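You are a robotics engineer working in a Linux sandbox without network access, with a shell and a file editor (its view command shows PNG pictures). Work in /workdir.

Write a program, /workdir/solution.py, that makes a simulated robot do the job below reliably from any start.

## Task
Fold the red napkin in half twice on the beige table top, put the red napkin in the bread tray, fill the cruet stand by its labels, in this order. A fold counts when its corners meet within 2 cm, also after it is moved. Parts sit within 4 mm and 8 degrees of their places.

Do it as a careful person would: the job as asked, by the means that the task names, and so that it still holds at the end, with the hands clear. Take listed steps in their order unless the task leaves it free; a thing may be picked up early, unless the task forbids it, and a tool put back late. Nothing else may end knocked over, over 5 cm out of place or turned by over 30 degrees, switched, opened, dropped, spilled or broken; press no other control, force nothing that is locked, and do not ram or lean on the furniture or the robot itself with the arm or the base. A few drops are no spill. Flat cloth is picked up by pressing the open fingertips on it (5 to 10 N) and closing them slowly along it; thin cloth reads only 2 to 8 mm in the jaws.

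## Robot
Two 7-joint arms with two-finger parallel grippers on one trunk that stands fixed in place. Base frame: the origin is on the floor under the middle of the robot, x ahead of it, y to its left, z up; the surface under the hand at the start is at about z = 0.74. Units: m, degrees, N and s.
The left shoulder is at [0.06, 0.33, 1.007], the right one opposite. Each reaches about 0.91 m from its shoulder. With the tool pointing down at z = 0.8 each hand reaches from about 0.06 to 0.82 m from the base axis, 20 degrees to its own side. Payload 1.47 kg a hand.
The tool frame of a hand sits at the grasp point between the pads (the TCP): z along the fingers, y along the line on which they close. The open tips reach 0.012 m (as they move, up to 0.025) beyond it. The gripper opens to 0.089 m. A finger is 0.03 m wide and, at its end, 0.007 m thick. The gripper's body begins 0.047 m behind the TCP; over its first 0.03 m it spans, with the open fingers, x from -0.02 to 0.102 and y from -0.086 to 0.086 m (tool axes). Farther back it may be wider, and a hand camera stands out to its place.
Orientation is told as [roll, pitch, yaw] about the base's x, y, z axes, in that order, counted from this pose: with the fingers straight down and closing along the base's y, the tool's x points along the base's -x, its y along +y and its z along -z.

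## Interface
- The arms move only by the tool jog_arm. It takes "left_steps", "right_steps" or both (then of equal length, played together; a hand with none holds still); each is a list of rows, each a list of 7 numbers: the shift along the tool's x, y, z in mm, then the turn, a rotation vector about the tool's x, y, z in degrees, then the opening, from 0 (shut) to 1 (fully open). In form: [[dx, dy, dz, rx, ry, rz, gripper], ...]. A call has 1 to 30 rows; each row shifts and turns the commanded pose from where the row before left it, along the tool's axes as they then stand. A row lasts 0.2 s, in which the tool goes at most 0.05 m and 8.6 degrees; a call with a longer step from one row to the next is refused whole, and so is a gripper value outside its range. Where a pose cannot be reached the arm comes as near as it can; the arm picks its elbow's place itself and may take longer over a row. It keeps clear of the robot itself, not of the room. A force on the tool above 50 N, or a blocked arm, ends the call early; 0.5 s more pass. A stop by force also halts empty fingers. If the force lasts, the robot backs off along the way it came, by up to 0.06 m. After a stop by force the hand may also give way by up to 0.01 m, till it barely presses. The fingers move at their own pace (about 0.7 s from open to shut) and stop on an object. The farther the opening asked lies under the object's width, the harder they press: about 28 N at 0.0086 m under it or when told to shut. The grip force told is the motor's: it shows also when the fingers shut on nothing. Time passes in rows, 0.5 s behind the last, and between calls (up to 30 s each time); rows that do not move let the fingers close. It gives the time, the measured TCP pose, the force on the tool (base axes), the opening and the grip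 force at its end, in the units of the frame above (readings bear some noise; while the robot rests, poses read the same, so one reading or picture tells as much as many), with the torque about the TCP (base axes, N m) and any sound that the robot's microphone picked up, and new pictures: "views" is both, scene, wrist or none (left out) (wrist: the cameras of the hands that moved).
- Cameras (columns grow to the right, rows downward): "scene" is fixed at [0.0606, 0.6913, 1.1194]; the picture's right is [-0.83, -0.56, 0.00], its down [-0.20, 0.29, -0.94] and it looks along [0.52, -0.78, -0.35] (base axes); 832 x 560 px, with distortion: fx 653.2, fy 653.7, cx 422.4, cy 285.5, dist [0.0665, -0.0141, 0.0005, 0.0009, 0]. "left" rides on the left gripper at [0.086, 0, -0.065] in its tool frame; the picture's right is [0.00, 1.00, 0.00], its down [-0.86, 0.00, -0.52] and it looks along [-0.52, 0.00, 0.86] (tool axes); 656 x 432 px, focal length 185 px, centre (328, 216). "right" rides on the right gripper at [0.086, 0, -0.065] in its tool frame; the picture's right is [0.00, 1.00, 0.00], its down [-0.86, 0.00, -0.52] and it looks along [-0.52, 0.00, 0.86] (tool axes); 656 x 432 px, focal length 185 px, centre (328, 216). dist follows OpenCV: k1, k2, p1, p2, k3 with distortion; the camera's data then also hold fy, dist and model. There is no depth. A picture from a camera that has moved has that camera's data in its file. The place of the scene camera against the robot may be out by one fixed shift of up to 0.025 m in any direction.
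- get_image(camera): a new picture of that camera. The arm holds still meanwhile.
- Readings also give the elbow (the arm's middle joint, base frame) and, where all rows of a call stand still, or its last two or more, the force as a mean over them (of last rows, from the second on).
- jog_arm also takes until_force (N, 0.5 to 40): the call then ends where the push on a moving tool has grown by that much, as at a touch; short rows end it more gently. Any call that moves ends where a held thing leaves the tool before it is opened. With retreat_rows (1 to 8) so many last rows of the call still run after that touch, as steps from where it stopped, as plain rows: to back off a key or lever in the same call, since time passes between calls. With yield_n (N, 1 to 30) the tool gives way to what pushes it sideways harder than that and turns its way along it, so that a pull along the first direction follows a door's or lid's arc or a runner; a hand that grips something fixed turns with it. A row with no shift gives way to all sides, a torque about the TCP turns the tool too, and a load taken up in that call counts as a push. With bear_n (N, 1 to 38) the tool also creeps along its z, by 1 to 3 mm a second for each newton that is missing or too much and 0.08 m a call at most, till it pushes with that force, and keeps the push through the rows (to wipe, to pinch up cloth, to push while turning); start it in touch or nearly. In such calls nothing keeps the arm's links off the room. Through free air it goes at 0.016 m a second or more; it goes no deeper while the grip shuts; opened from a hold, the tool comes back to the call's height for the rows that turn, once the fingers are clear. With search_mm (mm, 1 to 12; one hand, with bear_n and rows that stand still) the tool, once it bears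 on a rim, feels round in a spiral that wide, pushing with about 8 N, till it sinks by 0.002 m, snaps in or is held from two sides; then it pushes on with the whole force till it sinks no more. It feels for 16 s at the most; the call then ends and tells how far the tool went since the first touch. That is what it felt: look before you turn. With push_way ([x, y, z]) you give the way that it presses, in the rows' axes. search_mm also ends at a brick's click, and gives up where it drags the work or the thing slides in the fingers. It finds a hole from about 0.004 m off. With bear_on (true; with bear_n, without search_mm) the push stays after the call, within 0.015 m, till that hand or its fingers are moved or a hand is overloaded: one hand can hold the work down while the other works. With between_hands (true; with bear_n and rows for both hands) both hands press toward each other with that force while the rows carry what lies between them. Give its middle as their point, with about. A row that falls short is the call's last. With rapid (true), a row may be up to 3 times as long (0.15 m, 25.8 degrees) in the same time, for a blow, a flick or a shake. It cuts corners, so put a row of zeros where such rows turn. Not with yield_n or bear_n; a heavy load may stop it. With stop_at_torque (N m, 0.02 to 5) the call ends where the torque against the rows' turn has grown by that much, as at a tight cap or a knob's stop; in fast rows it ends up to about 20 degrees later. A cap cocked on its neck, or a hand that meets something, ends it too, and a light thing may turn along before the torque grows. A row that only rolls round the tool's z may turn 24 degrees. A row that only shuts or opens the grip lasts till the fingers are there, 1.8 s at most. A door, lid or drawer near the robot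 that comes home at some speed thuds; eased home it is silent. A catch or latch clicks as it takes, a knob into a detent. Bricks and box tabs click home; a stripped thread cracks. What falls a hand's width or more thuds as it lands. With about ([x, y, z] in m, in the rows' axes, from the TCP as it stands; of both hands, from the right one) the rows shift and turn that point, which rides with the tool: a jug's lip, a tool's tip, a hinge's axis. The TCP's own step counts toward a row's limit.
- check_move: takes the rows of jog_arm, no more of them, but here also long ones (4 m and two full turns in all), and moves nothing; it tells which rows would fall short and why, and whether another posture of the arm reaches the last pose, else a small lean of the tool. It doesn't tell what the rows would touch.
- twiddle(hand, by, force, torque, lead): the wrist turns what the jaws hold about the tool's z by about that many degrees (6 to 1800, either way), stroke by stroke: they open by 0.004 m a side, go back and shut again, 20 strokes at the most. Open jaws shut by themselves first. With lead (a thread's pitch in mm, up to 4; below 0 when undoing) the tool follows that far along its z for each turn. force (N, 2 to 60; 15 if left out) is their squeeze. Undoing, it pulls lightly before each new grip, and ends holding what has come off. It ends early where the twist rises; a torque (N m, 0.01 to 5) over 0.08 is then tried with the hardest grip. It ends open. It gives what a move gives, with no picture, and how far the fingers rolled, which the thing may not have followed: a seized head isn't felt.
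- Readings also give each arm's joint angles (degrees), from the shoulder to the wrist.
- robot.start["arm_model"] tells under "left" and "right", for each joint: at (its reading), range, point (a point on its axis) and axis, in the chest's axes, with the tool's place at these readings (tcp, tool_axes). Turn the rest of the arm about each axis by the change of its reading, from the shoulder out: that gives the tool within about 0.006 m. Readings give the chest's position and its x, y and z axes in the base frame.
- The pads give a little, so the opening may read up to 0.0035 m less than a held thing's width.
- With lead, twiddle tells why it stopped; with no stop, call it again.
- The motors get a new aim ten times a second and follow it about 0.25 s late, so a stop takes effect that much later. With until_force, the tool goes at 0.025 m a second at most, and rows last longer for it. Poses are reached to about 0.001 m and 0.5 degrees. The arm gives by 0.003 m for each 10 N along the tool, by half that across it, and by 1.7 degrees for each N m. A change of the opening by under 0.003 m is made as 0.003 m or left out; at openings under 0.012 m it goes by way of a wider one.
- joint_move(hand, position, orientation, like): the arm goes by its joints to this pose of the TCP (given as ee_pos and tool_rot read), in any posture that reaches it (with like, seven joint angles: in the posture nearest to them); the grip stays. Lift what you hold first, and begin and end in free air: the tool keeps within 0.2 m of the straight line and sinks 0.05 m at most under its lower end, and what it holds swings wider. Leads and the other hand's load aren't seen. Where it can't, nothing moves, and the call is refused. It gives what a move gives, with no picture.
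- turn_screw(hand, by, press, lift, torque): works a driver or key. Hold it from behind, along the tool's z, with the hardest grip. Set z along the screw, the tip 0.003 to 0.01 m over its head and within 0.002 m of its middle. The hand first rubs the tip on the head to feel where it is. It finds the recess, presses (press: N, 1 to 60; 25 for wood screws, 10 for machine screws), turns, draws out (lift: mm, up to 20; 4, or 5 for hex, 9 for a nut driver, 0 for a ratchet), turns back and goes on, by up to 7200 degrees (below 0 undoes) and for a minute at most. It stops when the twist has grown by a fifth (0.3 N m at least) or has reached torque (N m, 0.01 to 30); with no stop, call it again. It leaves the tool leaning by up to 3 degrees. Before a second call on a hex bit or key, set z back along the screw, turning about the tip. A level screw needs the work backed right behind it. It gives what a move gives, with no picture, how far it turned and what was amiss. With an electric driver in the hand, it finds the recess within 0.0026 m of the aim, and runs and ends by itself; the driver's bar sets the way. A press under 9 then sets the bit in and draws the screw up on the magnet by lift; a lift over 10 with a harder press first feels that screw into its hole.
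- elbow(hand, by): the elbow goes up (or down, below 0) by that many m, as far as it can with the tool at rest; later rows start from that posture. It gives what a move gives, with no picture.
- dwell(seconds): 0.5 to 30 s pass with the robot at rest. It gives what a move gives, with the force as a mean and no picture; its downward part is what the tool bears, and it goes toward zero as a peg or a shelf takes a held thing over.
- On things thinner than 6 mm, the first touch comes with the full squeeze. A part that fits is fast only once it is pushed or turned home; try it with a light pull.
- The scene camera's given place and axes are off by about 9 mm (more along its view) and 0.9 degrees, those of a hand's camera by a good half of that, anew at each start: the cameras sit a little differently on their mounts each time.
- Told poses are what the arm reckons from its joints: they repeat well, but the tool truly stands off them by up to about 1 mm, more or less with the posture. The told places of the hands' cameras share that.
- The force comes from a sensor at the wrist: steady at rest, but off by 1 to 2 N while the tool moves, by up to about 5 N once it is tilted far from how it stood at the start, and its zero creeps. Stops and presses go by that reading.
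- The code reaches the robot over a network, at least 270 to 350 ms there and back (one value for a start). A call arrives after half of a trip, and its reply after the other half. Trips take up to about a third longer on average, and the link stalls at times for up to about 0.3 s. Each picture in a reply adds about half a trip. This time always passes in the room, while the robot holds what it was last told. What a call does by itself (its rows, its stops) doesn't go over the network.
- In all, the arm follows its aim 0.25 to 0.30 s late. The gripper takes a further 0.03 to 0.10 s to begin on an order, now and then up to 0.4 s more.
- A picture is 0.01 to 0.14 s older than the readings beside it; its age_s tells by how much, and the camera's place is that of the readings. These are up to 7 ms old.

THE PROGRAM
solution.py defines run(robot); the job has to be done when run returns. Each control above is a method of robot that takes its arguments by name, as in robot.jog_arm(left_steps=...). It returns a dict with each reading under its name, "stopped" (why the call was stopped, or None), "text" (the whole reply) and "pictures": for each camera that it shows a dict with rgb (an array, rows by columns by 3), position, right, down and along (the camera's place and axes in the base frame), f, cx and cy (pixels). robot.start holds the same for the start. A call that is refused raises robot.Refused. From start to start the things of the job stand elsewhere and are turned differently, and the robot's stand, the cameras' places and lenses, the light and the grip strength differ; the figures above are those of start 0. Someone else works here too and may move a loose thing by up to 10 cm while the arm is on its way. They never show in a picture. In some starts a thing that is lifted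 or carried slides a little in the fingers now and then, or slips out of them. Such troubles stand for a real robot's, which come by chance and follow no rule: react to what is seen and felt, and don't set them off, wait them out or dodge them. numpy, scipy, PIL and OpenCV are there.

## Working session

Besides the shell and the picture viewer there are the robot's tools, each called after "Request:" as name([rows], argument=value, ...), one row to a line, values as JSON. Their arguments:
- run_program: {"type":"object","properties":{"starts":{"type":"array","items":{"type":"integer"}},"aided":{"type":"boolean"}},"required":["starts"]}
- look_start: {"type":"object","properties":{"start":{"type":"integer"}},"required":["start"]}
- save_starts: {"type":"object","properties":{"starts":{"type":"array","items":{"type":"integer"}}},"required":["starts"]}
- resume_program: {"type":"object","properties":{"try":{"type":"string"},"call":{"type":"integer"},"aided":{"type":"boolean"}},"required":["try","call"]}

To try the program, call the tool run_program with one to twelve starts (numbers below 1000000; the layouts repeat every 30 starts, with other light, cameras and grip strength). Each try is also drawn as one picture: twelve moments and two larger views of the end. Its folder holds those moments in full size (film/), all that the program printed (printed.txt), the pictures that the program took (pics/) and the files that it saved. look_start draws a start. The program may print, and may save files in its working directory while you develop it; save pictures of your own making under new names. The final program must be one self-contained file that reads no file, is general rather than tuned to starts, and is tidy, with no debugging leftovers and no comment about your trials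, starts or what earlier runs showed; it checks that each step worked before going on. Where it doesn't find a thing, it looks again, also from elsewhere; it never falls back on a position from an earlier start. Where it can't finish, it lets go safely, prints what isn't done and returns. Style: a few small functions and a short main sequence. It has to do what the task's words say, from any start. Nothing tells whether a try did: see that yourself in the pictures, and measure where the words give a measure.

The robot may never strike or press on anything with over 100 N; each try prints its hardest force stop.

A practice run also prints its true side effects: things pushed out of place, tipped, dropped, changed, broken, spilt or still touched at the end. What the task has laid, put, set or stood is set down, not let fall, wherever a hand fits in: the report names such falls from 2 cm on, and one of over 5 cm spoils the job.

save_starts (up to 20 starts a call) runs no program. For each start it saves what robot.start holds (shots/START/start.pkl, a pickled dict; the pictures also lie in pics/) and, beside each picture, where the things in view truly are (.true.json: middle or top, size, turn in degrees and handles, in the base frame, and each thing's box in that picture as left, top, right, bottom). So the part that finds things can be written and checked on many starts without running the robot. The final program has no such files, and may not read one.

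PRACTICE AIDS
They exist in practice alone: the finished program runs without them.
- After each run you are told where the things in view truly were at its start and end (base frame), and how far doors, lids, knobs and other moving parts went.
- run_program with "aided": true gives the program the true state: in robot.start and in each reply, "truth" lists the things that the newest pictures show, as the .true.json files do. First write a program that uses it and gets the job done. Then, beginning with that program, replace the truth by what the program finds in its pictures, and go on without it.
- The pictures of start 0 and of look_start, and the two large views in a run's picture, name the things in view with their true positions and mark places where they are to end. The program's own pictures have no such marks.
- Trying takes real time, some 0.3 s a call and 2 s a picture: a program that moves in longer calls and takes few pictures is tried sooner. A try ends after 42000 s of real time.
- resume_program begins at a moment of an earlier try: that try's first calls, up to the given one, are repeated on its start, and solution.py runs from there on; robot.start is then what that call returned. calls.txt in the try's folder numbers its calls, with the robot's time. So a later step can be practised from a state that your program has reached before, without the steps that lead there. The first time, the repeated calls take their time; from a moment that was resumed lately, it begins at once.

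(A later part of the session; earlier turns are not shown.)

Request:
run_program(starts=[780,781,782,783,784,785,786,791,793,798,802,807], aided=true)

```text
start 780: the program ran to its end; ended at 1845 s after 749 calls; force stops 0; side effects: none; picture: runs/036_start780/film.png
truly, at the start (base frame, m): red napkin middle [0.484, 0.128, 0.76], its own corners [[0.366, 0.164, 0.757], [0.454, 0.118, 0.741], [0.6, 0.097, 0.741], [0.422, 0.185, 0.765]], 20% lying open; beige table top top [0.66, -0.05, 0.74], turned -90.0 degrees; set basket top [0.433, -0.25, 0.744], turned -89.0 degrees; salt cellar middle [0.845, -0.327, 0.771], turned -75.0 degrees; pepper pot middle [0.484, -0.07, 0.771], turned -162.0 degrees; oil cruet middle [0.678, -0.252, 0.787], turned 99.0 degrees; vinegar cruet middle [0.734, -0.206, 0.787], turned 173.0 degrees; herb shaker middle [0.726, 0.165, 0.771], turned -127.0 degrees; drinks fridge door middle [0.43, -0.737, 0.956], turned to 0.0 degrees (shut 0.0, open 112.0); drink can middle [0.62, -0.648, 0.852], turned -92.0 degrees; drink can middle [0.618, -0.56, 0.852], turned -91.0 degrees; drink can middle [0.619, -0.739, 0.852], turned -90.0 degrees; cruet stand middle [0.712, -0.02, 0.752], turned -90.0 degrees; drink can middle [0.699, -0.65, 0.852], turned -92.0 degrees; drink can middle [0.698, -0.559, 0.852], turned -90.0 degrees; drink can middle [0.7, -0.741, 0.852], turned -92.0 degrees
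truly, at the end (base frame, m): red napkin middle [0.472, 0.116, 0.742], its own corners [[0.359, -0.032, 0.741], [0.318, 0.291, 0.741], [0.63, 0.26, 0.754], [0.617, -0.055, 0.756]], 88% lying open; beige table top top [0.66, -0.05, 0.74], turned -90.0 degrees; set basket top [0.433, -0.25, 0.744], turned -89.0 degrees; salt cellar middle [0.845, -0.327, 0.771], turned -75.0 degrees; pepper pot middle [0.621, -0.149, 0.771], turned -176.0 degrees; oil cruet middle [0.678, -0.252, 0.787], turned 99.0 degrees; vinegar cruet middle [0.734, -0.206, 0.787], turned 173.0 degrees; herb shaker middle [0.726, 0.165, 0.771], turned -127.0 degrees; bread tray middle [0.433, -0.25, 0.757], turned -89.0 degrees; cruet stand middle [0.712, -0.02, 0.752], turned -90.0 degrees
truly, parts that move: drinks fridge door turns from 0 (shut) to 112 (open) degrees: 0 at the start, 0 to 0 on the way, 0 at the end; dough mixer speed dial turns from 0 (shut) to 120 (open) degrees: 0 at the start, 0 to 0 on the way, 0 at the end; dough mixer guard turns from 0 (shut) to 80 (open) degrees: 0 at the start, 0 to 0 on the way, 0 at the end

start 781: the program ran to its end; ended at 1623 s after 673 calls; force stops 0; side effects: none; picture: runs/036_start781/film.png
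truly, at the start (base frame, m): red napkin middle [0.507, 0.167, 0.759], its own corners [[0.457, 0.264, 0.741], [0.476, 0.171, 0.741], [0.603, 0.084, 0.741], [0.451, 0.238, 0.762]], 22% lying open; beige table top top [0.66, 0.0, 0.74], turned -90.0 degrees; set basket top [0.439, -0.19, 0.744], turned -84.0 degrees; salt cellar middle [0.614, 0.001, 0.771], turned -131.0 degrees; pepper pot middle [0.605, -0.167, 0.771], turned 161.0 degrees; oil cruet middle [0.733, -0.163, 0.787], turned 67.0 degrees; vinegar cruet middle [0.625, -0.089, 0.787], turned 116.0 degrees; herb shaker middle [0.751, 0.2, 0.771], turned -86.0 degrees; bread tray middle [0.439, -0.19, 0.757], turned -84.0 degrees; cruet stand middle [0.712, 0.03, 0.752], turned -90.0 degrees
truly, at the end (base frame, m): red napkin middle [0.484, 0.155, 0.743], its own corners [[0.642, -0.007, 0.755], [0.352, 0.037, 0.741], [0.347, 0.322, 0.741], [0.63, 0.311, 0.751]], 91% lying open; beige table top top [0.66, 0.0, 0.74], turned -90.0 degrees; set basket top [0.439, -0.19, 0.744], turned -84.0 degrees; salt cellar middle [0.604, -0.094, 0.771], turned -137.0 degrees; pepper pot middle [0.605, -0.167, 0.771], turned 161.0 degrees; oil cruet middle [0.733, -0.163, 0.787], turned 67.0 degrees; vinegar cruet middle [0.666, -0.213, 0.787], turned 103.0 degrees; herb shaker middle [0.752, 0.2, 0.771], turned -86.0 degrees; bread tray middle [0.439, -0.19, 0.757], turned -84.0 degrees; cruet stand middle [0.712, 0.03, 0.752], turned -90.0 degrees
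truly, parts that move: dough mixer speed dial turns from 0 (shut) to 120 (open) degrees: 0 at the start, 0 to 0 on the way, 0 at the end; dough mixer guard turns from 0 (shut) to 80 (open) degrees: 0 at the start, 0 to 0 on the way, 0 at the end; dough mixer hook turns from 0 (shut) to 180 (open) degrees: 0 at the start, 0 to 0 on the way, 0 at the end

start 782: the program ran to its end; ended at 1785 s after 756 calls; force stops 0; side effects: none; picture: runs/036_start782/film.png
truly, at the start (base frame, m): red napkin middle [0.492, 0.121, 0.761], its own corners [[0.439, 0.245, 0.741], [0.483, 0.132, 0.742], [0.54, 0.003, 0.741], [0.455, 0.18, 0.783]], 23% lying open; beige table top top [0.61, 0.05, 0.74], turned -90.0 degrees; set basket top [0.396, -0.092, 0.744], turned -92.0 degrees; salt cellar middle [0.608, -0.255, 0.771], turned -102.0 degrees; pepper pot middle [0.609, -0.092, 0.771], turned -144.0 degrees; oil cruet middle [0.678, -0.17, 0.787], turned 132.0 degrees; vinegar cruet middle [0.733, -0.106, 0.787], turned -111.0 degrees; herb shaker middle [0.697, 0.284, 0.771], turned 16.0 degrees; cruet stand middle [0.662, 0.08, 0.752], turned -90.0 degrees; bread tray middle [0.396, -0.092, 0.757], turned -92.0 degrees; cruet set leaflet middle [0.869, 0.05, 0.873], turned -90.0 degrees
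truly, at the end (base frame, m): red napkin middle [0.417, -0.107, 0.753], its own corners [[0.374, -0.045, 0.756], [0.361, -0.047, 0.748], [0.358, -0.023, 0.746], [0.365, -0.029, 0.745]], 22% lying open; beige table top top [0.61, 0.05, 0.74], turned -90.0 degrees; set basket top [0.396, -0.093, 0.744], turned -92.0 degrees; salt cellar middle [0.608, -0.255, 0.771], turned -102.0 degrees; pepper pot middle [0.609, -0.092, 0.771], turned -144.0 degrees; oil cruet middle [0.678, -0.17, 0.787], turned 132.0 degrees; vinegar cruet middle [0.733, -0.106, 0.787], turned -111.0 degrees; herb shaker middle [0.697, 0.284, 0.771], turned 16.0 degrees; bread tray middle [0.396, -0.093, 0.757], turned -92.0 degrees; cruet stand middle [0.662, 0.08, 0.752], turned -90.0 degrees
truly, parts that move: dough mixer speed dial turns from 0 (shut) to 120 (open) degrees: 0 at the start, 0 to 0 on the way, 0 at the end; dough mixer guard turns from 0 (shut) to 80 (open) degrees: 0 at the start, 0 to 0 on the way, 0 at the end

start 783: the program ran to its end; ended at 1802 s after 749 calls; force stops 0; side effects: none; picture: runs/036_start783/film.png
truly, at the start (base frame, m): red napkin middle [0.467, 0.093, 0.761], its own corners [[0.35, 0.122, 0.741], [0.433, 0.074, 0.741], [0.56, 0.084, 0.741], [0.43, 0.146, 0.768]], 19% lying open; beige table top top [0.66, -0.05, 0.74], turned -90.0 degrees; set basket top [0.458, -0.262, 0.744], turned -94.0 degrees; salt cellar middle [0.56, -0.088, 0.771], turned -109.0 degrees; pepper pot middle [0.725, -0.352, 0.771], turned 103.0 degrees; oil cruet middle [0.668, -0.259, 0.787], turned 60.0 degrees; vinegar cruet middle [0.685, -0.187, 0.787], turned 110.0 degrees; herb shaker middle [0.609, 0.151, 0.771], turned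 -154.0 degrees; drinks fridge door middle [0.43, -0.737, 0.956], turned to 0.0 degrees (shut 0.0, open 112.0); drink can middle [0.62, -0.648, 0.852], turned -92.0 degrees; drink can middle [0.618, -0.56, 0.852], turned -91.0 degrees; drink can middle [0.619, -0.739, 0.852], turned -90.0 degrees; cruet stand middle [0.712, -0.02, 0.752], turned -90.0 degrees; drink can middle [0.699, -0.65, 0.852], turned -92.0 degrees; drink can middle [0.698, -0.559, 0.852], turned -90.0 degrees
truly, at the end (base frame, m): red napkin middle [0.462, 0.142, 0.745], its own corners [[0.631, 0.118, 0.743], [0.48, -0.065, 0.741], [0.262, 0.164, 0.741], [0.466, 0.263, 0.748]], 69% lying open; beige table top top [0.66, -0.05, 0.74], turned -90.0 degrees; set basket top [0.458, -0.262, 0.744], turned -94.0 degrees; salt cellar middle [0.642, -0.348, 0.771], turned -118.0 degrees; pepper pot middle [0.725, -0.352, 0.771], turned 103.0 degrees; oil cruet middle [0.668, -0.259, 0.787], turned 60.0 degrees; vinegar cruet middle [0.685, -0.187, 0.787], turned 110.0 degrees; herb shaker middle [0.724, 0.173, 0.771], turned -149.0 degrees; bread tray middle [0.458, -0.262, 0.757], turned -94.0 degrees; cruet stand middle [0.712, -0.02, 0.752], turned -90.0 degrees
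truly, parts that move: drinks fridge door turns from 0 (shut) to 112 (open) degrees: 0 at the start, 0 to 0 on the way, 0 at the end; dough mixer speed dial turns from 0 (shut) to 120 (open) degrees: 0 at the start, 0 to 0 on the way, 0 at the end; dough mixer guard turns from 0 (shut) to 80 (open) degrees: 0 at the start, 0 to 0 on the way, 0 at the end; dough mixer hook turns from 0 (shut) to 180 (open) degrees: 0 at the start, 0 to 0 on the way, 0 at the end

start 784: the program ran to its end; ended at 1755 s after 734 calls; force stops 0; side effects: none; picture: runs/036_start784/film.png
truly, at the start (base frame, m): red napkin middle [0.54, 0.117, 0.76], its own corners [[0.482, 0.213, 0.741], [0.521, 0.121, 0.742], [0.597, 0.065, 0.741], [0.531, 0.183, 0.772]], 20% lying open; beige table top top [0.66, 0.0, 0.74], turned -90.0 degrees; set basket top [0.418, -0.205, 0.744], turned -88.0 degrees; salt cellar middle [0.676, -0.221, 0.771], turned 168.0 degrees; pepper pot middle [0.788, -0.119, 0.771], turned 105.0 degrees; oil cruet middle [0.673, -0.284, 0.787], turned -171.0 degrees; vinegar cruet middle [0.64, -0.142, 0.787], turned 119.0 degrees; herb shaker middle [0.62, 0.285, 0.771], turned -38.0 degrees; drinks fridge door middle [0.43, -0.687, 0.956], turned to 0.0 degrees (shut 0.0, open 112.0); drink can middle [0.62, -0.598, 0.852], turned -92.0 degrees; drink can middle [0.619, -0.689, 0.852], turned -90.0 degrees; drink can middle [0.618, -0.51, 0.852], turned -91.0 degrees; drink can middle [0.699, -0.6, 0.852], turned -92.0 degrees; drink can middle [0.7, -0.691, 0.852], turned -92.0 degrees; cruet stand middle [0.712, 0.03, 0.752], turned -90.0 degrees; drink can middle [0.698, -0.509, 0.852], turned -90.0 degrees
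truly, at the end (base frame, m): red napkin middle [0.432, 0.161, 0.748], its own corners [[0.355, 0.336, 0.752], [0.512, 0.074, 0.741], [0.38, -0.01, 0.752], [0.498, 0.219, 0.74]], 37% lying open; beige table top top [0.66, 0.0, 0.74], turned -90.0 degrees; set basket top [0.418, -0.205, 0.744], turned -88.0 degrees; salt cellar middle [0.676, -0.221, 0.771], turned 168.0 degrees; pepper pot middle [0.788, -0.119, 0.771], turned 105.0 degrees; oil cruet middle [0.673, -0.284, 0.787], turned -171.0 degrees; vinegar cruet middle [0.64, -0.142, 0.787], turned 119.0 degrees; herb shaker middle [0.725, 0.28, 0.771], turned -37.0 degrees; bread tray middle [0.418, -0.205, 0.757], turned -88.0 degrees; cruet stand middle [0.712, 0.03, 0.752], turned -90.0 degrees
truly, parts that move: drinks fridge door turns from 0 (shut) to 112 (open) degrees: 0 at the start, 0 to 0 on the way, 0 at the end; dough mixer speed dial turns from 0 (shut) to 120 (open) degrees: 0 at the start, 0 to 0 on the way, 0 at the end; dough mixer guard turns from 0 (shut) to 80 (open) degrees: 0 at the start, 0 to 0 on the way, 0 at the end

start 785: the program ran to its end; ended at 1239 s after 525 calls; force stops 0; side effects: set napkin on the floor; picture: runs/036_start785/film.png
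truly, at the start (base frame, m): red napkin middle [0.54, 0.045, 0.756], its own corners [[0.464, 0.149, 0.741], [0.516, 0.055, 0.741], [0.602, -0.012, 0.741], [0.682, 0.09, 0.741]], 29% lying open; beige table top top [0.71, -0.05, 0.74], turned -90.0 degrees; set basket top [0.521, -0.199, 0.744], turned -87.0 degrees; salt cellar middle [0.645, -0.359, 0.771], turned 109.0 degrees; pepper pot middle [0.685, -0.263, 0.771], turned 114.0 degrees; oil cruet middle [0.757, -0.271, 0.787], turned 80.0 degrees; vinegar cruet middle [0.722, -0.188, 0.787], turned 12.0 degrees; herb shaker middle [0.666, -0.044, 0.771], turned 174.0 degrees; bread tray middle [0.521, -0.199, 0.757], turned -87.0 degrees; drinks fridge door middle [0.48, -0.737, 0.956], turned to 0.0 degrees (shut 0.0, open 112.0)
truly, at the end (base frame, m): red napkin middle [0.323, 0.13, 0.011], its own corners [[0.407, -0.031, 0.004], [0.348, -0.009, 0.025], [0.244, 0.272, 0.003], [0.392, 0.233, 0.007]], 34% lying open; beige table top top [0.71, -0.05, 0.74], turned -90.0 degrees; set basket top [0.521, -0.199, 0.744], turned -87.0 degrees; salt cellar middle [0.645, -0.359, 0.771], turned 109.0 degrees; pepper pot middle [0.685, -0.263, 0.771], turned 114.0 degrees; oil cruet middle [0.757, -0.271, 0.787], turned 80.0 degrees; vinegar cruet middle [0.722, -0.188, 0.787], turned 12.0 degrees; herb shaker middle [0.771, 0.171, 0.771], turned 179.0 degrees; bread tray middle [0.521, -0.199, 0.757], turned -87.0 degrees; cruet stand middle [0.762, -0.02, 0.752], turned -90.0 degrees
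truly, parts that move: drinks fridge door turns from 0 (shut) to 112 (open) degrees: 0 at the start, 0 to 0 on the way, 0 at the end; dough mixer speed dial turns from 0 (shut) to 120 (open) degrees: 0 at the start, 0 to 0 on the way, 0 at the end; dough mixer guard turns from 0 (shut) to 80 (open) degrees: 0 at the start, 0 to 0 on the way, 0 at the end; dough mixer hook turns from 0 (shut) to 180 (open) degrees: 0 at the start, 0 to 0 on the way, 0 at the end

start 786: the program ran to its end; ended at 1782 s after 724 calls; force stops 0; side effects: none; picture: runs/036_start786/film.png
truly, at the start (base frame, m): red napkin middle [0.479, 0.078, 0.759], its own corners [[0.4, 0.183, 0.744], [0.448, 0.089, 0.741], [0.546, 0.035, 0.741], [0.468, 0.093, 0.758]], 23% lying open; beige table top top [0.66, -0.05, 0.74], turned -90.0 degrees; set basket top [0.439, -0.228, 0.744], turned -81.0 degrees; salt cellar middle [0.621, -0.322, 0.771], turned -64.0 degrees; pepper pot middle [0.681, -0.228, 0.771], turned 64.0 degrees; oil cruet middle [0.74, -0.189, 0.787], turned -88.0 degrees; vinegar cruet middle [0.628, -0.058, 0.787], turned -117.0 degrees; herb shaker middle [0.546, 0.234, 0.771], turned -31.0 degrees; bread tray middle [0.439, -0.228, 0.757], turned -81.0 degrees; cruet stand middle [0.712, -0.02, 0.752], turned -90.0 degrees
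truly, at the end (base frame, m): red napkin middle [0.423, -0.185, 0.757], its own corners [[0.49, -0.14, 0.747], [0.489, -0.114, 0.746], [0.457, -0.09, 0.772], [0.385, -0.111, 0.752]], 25% lying open; beige table top top [0.66, -0.05, 0.74], turned -90.0 degrees; set basket top [0.439, -0.228, 0.744], turned -81.0 degrees; salt cellar middle [0.621, -0.322, 0.771], turned -64.0 degrees; pepper pot middle [0.681, -0.228, 0.771], turned 64.0 degrees; oil cruet middle [0.74, -0.189, 0.787], turned -88.0 degrees; vinegar cruet middle [0.726, -0.292, 0.787], turned -124.0 degrees; herb shaker middle [0.728, 0.228, 0.771], turned -29.0 degrees; bread tray middle [0.439, -0.228, 0.757], turned -81.0 degrees; cruet stand middle [0.712, -0.02, 0.752], turned -90.0 degrees; cruet set leaflet middle [0.915, -0.047, 0.873], turned -89.0 degrees
truly, parts that move: dough mixer speed dial turns from 0 (shut) to 120 (open) degrees: 0 at the start, 0 to 0 on the way, 0 at the end; dough mixer guard turns from 0 (shut) to 80 (open) degrees: 0 at the start, 0 to 0 on the way, 0 at the end; dough mixer hook turns from 0 (shut) to 180 (open) degrees: 0 at the start, 0 to 0 on the way, 0 at the end

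start 791: the program ran to its end; ended at 717 s after 317 calls; force stops 0; side effects: set napkin on the floor; picture: runs/036_start791/film.png
truly, at the start (base frame, m): red napkin middle [0.425, 0.067, 0.757], its own corners [[0.343, 0.159, 0.741], [0.401, 0.073, 0.74], [0.515, 0.021, 0.741], [0.408, 0.085, 0.783]], 22% lying open; beige table top top [0.61, -0.05, 0.74], turned -90.0 degrees; set basket top [0.442, -0.247, 0.744], turned -100.0 degrees; salt cellar middle [0.667, -0.357, 0.771], turned 146.0 degrees; pepper pot middle [0.711, -0.293, 0.771], turned -166.0 degrees; oil cruet middle [0.63, -0.258, 0.787], turned 99.0 degrees; vinegar cruet middle [0.645, -0.204, 0.787], turned 86.0 degrees; herb shaker middle [0.567, 0.05, 0.771], turned 76.0 degrees; drinks fridge door middle [0.38, -0.737, 0.956], turned to 0.0 degrees (shut 0.0, open 112.0); drink can middle [0.57, -0.648, 0.852], turned -92.0 degrees; drink can middle [0.569, -0.739, 0.852], turned -90.0 degrees; drink can middle [0.568, -0.56, 0.852], turned -91.0 degrees; cruet stand middle [0.662, -0.02, 0.752], turned -90.0 degrees; drink can middle [0.649, -0.65, 0.852], turned -92.0 degrees; drink can middle [0.65, -0.741, 0.852], turned -92.0 degrees; drink can middle [0.648, -0.559, 0.852], turned -90.0 degrees
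truly, at the end (base frame, m): red napkin middle [0.236, 0.143, 0.019], its own corners [[0.148, 0.092, 0.054], [0.202, 0.144, 0.001], [0.277, 0.208, 0.001], [0.272, 0.288, 0.001]], 20% lying open; beige table top top [0.61, -0.05, 0.74], turned -90.0 degrees; set basket top [0.442, -0.247, 0.744], turned -100.0 degrees; salt cellar middle [0.667, -0.357, 0.771], turned 146.0 degrees; pepper pot middle [0.711, -0.293, 0.771], turned -166.0 degrees; oil cruet middle [0.63, -0.258, 0.787], turned 99.0 degrees; vinegar cruet middle [0.645, -0.204, 0.787], turned 86.0 degrees; herb shaker middle [0.632, 0.134, 0.756], turned -82.0 degrees; bread tray middle [0.442, -0.247, 0.757], turned -100.0 degrees; cruet stand middle [0.662, -0.02, 0.752], turned -90.0 degrees
truly, parts that move: drinks fridge door turns from 0 (shut) to 112 (open) degrees: 0 at the start, 0 to 0 on the way, 0 at the end; dough mixer speed dial turns from 0 (shut) to 120 (open) degrees: 0 at the start, 0 to 0 on the way, 0 at the end; dough mixer guard turns from 0 (shut) to 80 (open) degrees: 0 at the start, 0 to 0 on the way, 0 at the end

start 793: the program ran to its end; ended at 1683 s after 695 calls; force stops 0; side effects: none; picture: runs/036_start793/film.png
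truly, at the start (base frame, m): red napkin middle [0.446, 0.169, 0.759], its own corners [[0.352, 0.254, 0.749], [0.43, 0.173, 0.741], [0.53, 0.142, 0.741], [0.409, 0.207, 0.782]], 22% lying open; beige table top top [0.56, 0.0, 0.74], turned -90.0 degrees; set basket top [0.417, -0.212, 0.744], turned -89.0 degrees; salt cellar middle [0.507, -0.036, 0.771], turned 113.0 degrees; pepper pot middle [0.663, -0.13, 0.771], turned -96.0 degrees; oil cruet middle [0.604, -0.283, 0.787], turned -145.0 degrees; vinegar cruet middle [0.602, -0.164, 0.787], turned -114.0 degrees; herb shaker middle [0.531, 0.278, 0.771], turned 79.0 degrees; bread tray middle [0.417, -0.212, 0.757], turned -89.0 degrees; cruet stand middle [0.612, 0.03, 0.752], turned -90.0 degrees
truly, at the end (base frame, m): red napkin middle [0.389, 0.179, 0.742], its own corners [[0.221, 0.013, 0.741], [0.244, 0.333, 0.741], [0.532, 0.343, 0.741], [0.55, 0.018, 0.745]], 92% lying open; beige table top top [0.56, 0.0, 0.74], turned -90.0 degrees; set basket top [0.417, -0.212, 0.744], turned -89.0 degrees; salt cellar middle [0.242, -0.102, 0.771], turned 116.0 degrees; pepper pot middle [0.663, -0.13, 0.771], turned -96.0 degrees; oil cruet middle [0.604, -0.283, 0.787], turned -145.0 degrees; vinegar cruet middle [0.602, -0.164, 0.787], turned -114.0 degrees; herb shaker middle [0.622, 0.278, 0.771], turned 80.0 degrees; cruet stand middle [0.616, 0.03, 0.752], turned -92.0 degrees; bread tray middle [0.417, -0.212, 0.757], turned -89.0 degrees
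truly, parts that move: dough mixer speed dial turns from 0 (shut) to 120 (open) degrees: 0 at the start, 0 to 0 on the way, 0 at the end; dough mixer guard turns from 0 (shut) to 80 (open) degrees: 0 at the start, 0 to 0 on the way, 0 at the end; drinks fridge door turns from 0 (shut) to 112 (open) degrees: 0 at the start, 0 to 0 on the way, 0 at the end

start 798: the program ran to its end; ended at 1465 s after 577 calls; force stops 0; side effects: set napkin is still touched; picture: runs/036_start798/film.png
truly, at the start (base frame, m): red napkin middle [0.413, 0.097, 0.76], its own corners [[0.339, 0.199, 0.748], [0.389, 0.103, 0.742], [0.506, 0.021, 0.741], [0.404, 0.146, 0.757]], 21% lying open; beige table top top [0.61, -0.05, 0.74], turned -90.0 degrees; set basket top [0.411, -0.236, 0.744], turned -71.0 degrees; salt cellar middle [0.662, -0.291, 0.771], turned 133.0 degrees; pepper pot middle [0.625, 0.159, 0.771], turned 139.0 degrees; oil cruet middle [0.63, -0.371, 0.787], turned -171.0 degrees; vinegar cruet middle [0.663, -0.197, 0.787], turned 26.0 degrees; herb shaker middle [0.514, 0.213, 0.771], turned 177.0 degrees; bread tray middle [0.411, -0.236, 0.757], turned -71.0 degrees
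truly, at the end (base frame, m): red napkin middle [0.426, 0.193, 0.771], its own corners [[0.267, 0.119, 0.818], [0.359, 0.049, 0.765], [0.501, 0.196, 0.741], [0.559, 0.248, 0.818]], 45% lying open; beige table top top [0.61, -0.05, 0.74], turned -90.0 degrees; set basket top [0.411, -0.236, 0.744], turned -71.0 degrees; salt cellar middle [0.662, -0.291, 0.771], turned 133.0 degrees; pepper pot middle [0.675, 0.17, 0.771], turned 137.0 degrees; oil cruet middle [0.63, -0.371, 0.787], turned -171.0 degrees; vinegar cruet middle [0.663, -0.197, 0.787], turned 26.0 degrees; herb shaker middle [0.675, 0.25, 0.771], turned -176.0 degrees; dough mixer speed dial middle [0.588, 0.507, 0.68], turned to 0.0 degrees (shut 0.0, open 120.0); cruet stand middle [0.662, -0.02, 0.752], turned -90.0 degrees; dough mixer guard middle [0.5, 0.453, 0.583], turned to 0.0 degrees (shut 0.0, open 80.0); bread tray middle [0.411, -0.236, 0.757], turned -71.0 degrees
truly, parts that move: dough mixer speed dial turns from 0 (shut) to 120 (open) degrees: 0 at the start, 0 to 0 on the way, 0 at the end; dough mixer guard turns from 0 (shut) to 80 (open) degrees: 0 at the start, 0 to 0 on the way, 0 at the end

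start 802: the program ran to its end; ended at 1760 s after 728 calls; force stops 0; side effects: none; picture: runs/036_start802/film.png
truly, at the start (base frame, m): red napkin middle [0.588, 0.274, 0.758], its own corners [[0.492, 0.372, 0.741], [0.566, 0.281, 0.741], [0.71, 0.228, 0.741], [0.573, 0.349, 0.769]], 23% lying open; beige table top top [0.71, 0.1, 0.74], turned -90.0 degrees; set basket top [0.466, -0.026, 0.744], turned -90.0 degrees; salt cellar middle [0.715, -0.153, 0.771], turned 103.0 degrees; pepper pot middle [0.644, 0.084, 0.771], turned 11.0 degrees; oil cruet middle [0.641, -0.101, 0.787], turned -133.0 degrees; vinegar cruet middle [0.67, -0.024, 0.787], turned 44.0 degrees; herb shaker middle [0.684, 0.36, 0.771], turned 111.0 degrees; bread tray middle [0.466, -0.026, 0.757], turned -90.0 degrees; drinks fridge door middle [0.48, -0.587, 0.956], turned to 0.0 degrees (shut 0.0, open 112.0)
truly, at the end (base frame, m): red napkin middle [0.467, -0.052, 0.752], its own corners [[0.556, 0.005, 0.745], [0.536, 0.006, 0.745], [0.543, 0.021, 0.75], [0.546, 0.013, 0.754]], 21% lying open; beige table top top [0.71, 0.1, 0.74], turned -90.0 degrees; set basket top [0.466, -0.026, 0.744], turned -90.0 degrees; salt cellar middle [0.715, -0.153, 0.771], turned 103.0 degrees; pepper pot middle [0.628, 0.009, 0.771], turned 14.0 degrees; oil cruet middle [0.641, -0.101, 0.787], turned -133.0 degrees; vinegar cruet middle [0.67, -0.024, 0.787], turned 44.0 degrees; herb shaker middle [0.77, 0.368, 0.771], turned 111.0 degrees; bread tray middle [0.466, -0.026, 0.757], turned -90.0 degrees; cruet stand middle [0.762, 0.13, 0.752], turned -90.0 degrees; cruet set leaflet middle [0.927, 0.164, 0.873], turned -94.0 degrees
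truly, parts that move: drinks fridge door turns from 0 (shut) to 112 (open) degrees: 0 at the start, 0 to 0 on the way, 0 at the end; dough mixer speed dial turns from 0 (shut) to 120 (open) degrees: 0 at the start, 0 to 0 on the way, 0 at the end; dough mixer guard turns from 0 (shut) to 80 (open) degrees: 0 at the start, 0 to 0 on the way, 0 at the end

start 807: the program ran to its end; ended at 1889 s after 756 calls; force stops 0; side effects: none; picture: runs/036_start807/film.png
truly, at the start (base frame, m): red napkin middle [0.548, 0.085, 0.761], its own corners [[0.456, 0.148, 0.758], [0.531, 0.089, 0.741], [0.62, 0.005, 0.775], [0.514, 0.137, 0.784]], 18% lying open; beige table top top [0.66, 0.0, 0.74], turned -90.0 degrees; set basket top [0.432, -0.209, 0.744], turned -88.0 degrees; salt cellar middle [0.622, 0.029, 0.771], turned -15.0 degrees; pepper pot middle [0.665, -0.294, 0.771], turned 102.0 degrees; oil cruet middle [0.606, -0.231, 0.787], turned -31.0 degrees; vinegar cruet middle [0.751, -0.134, 0.787], turned 64.0 degrees; herb shaker middle [0.582, 0.237, 0.771], turned -155.0 degrees; drinks fridge door middle [0.43, -0.687, 0.956], turned to 0.0 degrees (shut 0.0, open 112.0); drink can middle [0.62, -0.598, 0.852], turned -92.0 degrees; drink can middle [0.619, -0.689, 0.852], turned -90.0 degrees; drink can middle [0.618, -0.51, 0.852], turned -91.0 degrees; drink can middle [0.699, -0.6, 0.852], turned -92.0 degrees; drink can middle [0.7, -0.691, 0.852], turned -92.0 degrees; drink can middle [0.698, -0.509, 0.852], turned -90.0 degrees
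truly, at the end (base frame, m): red napkin middle [0.482, 0.191, 0.743], its own corners [[0.628, 0.365, 0.74], [0.352, 0.308, 0.755], [0.37, 0.024, 0.751], [0.649, 0.039, 0.748]], 84% lying open; beige table top top [0.66, 0.0, 0.74], turned -90.0 degrees; set basket top [0.432, -0.209, 0.744], turned -88.0 degrees; salt cellar middle [0.626, -0.095, 0.771], turned -25.0 degrees; pepper pot middle [0.665, -0.294, 0.771], turned 102.0 degrees; oil cruet middle [0.606, -0.231, 0.787], turned -31.0 degrees; vinegar cruet middle [0.751, -0.134, 0.787], turned 64.0 degrees; herb shaker middle [0.725, 0.244, 0.771], turned -153.0 degrees; bread tray middle [0.432, -0.209, 0.757], turned -88.0 degrees; cruet stand middle [0.712, 0.03, 0.752], turned -90.0 degrees
truly, parts that move: drinks fridge door turns from 0 (shut) to 112 (open) degrees: 0 at the start, 0 to 0 on the way, 0 at the end; dough mixer speed dial turns from 0 (shut) to 120 (open) degrees: 0 at the start, 0 to 0 on the way, 0 at the end; dough mixer guard turns from 0 (shut) to 80 (open) degrees: 0 at the start, 0 to 0 on the way, 0 at the end
```

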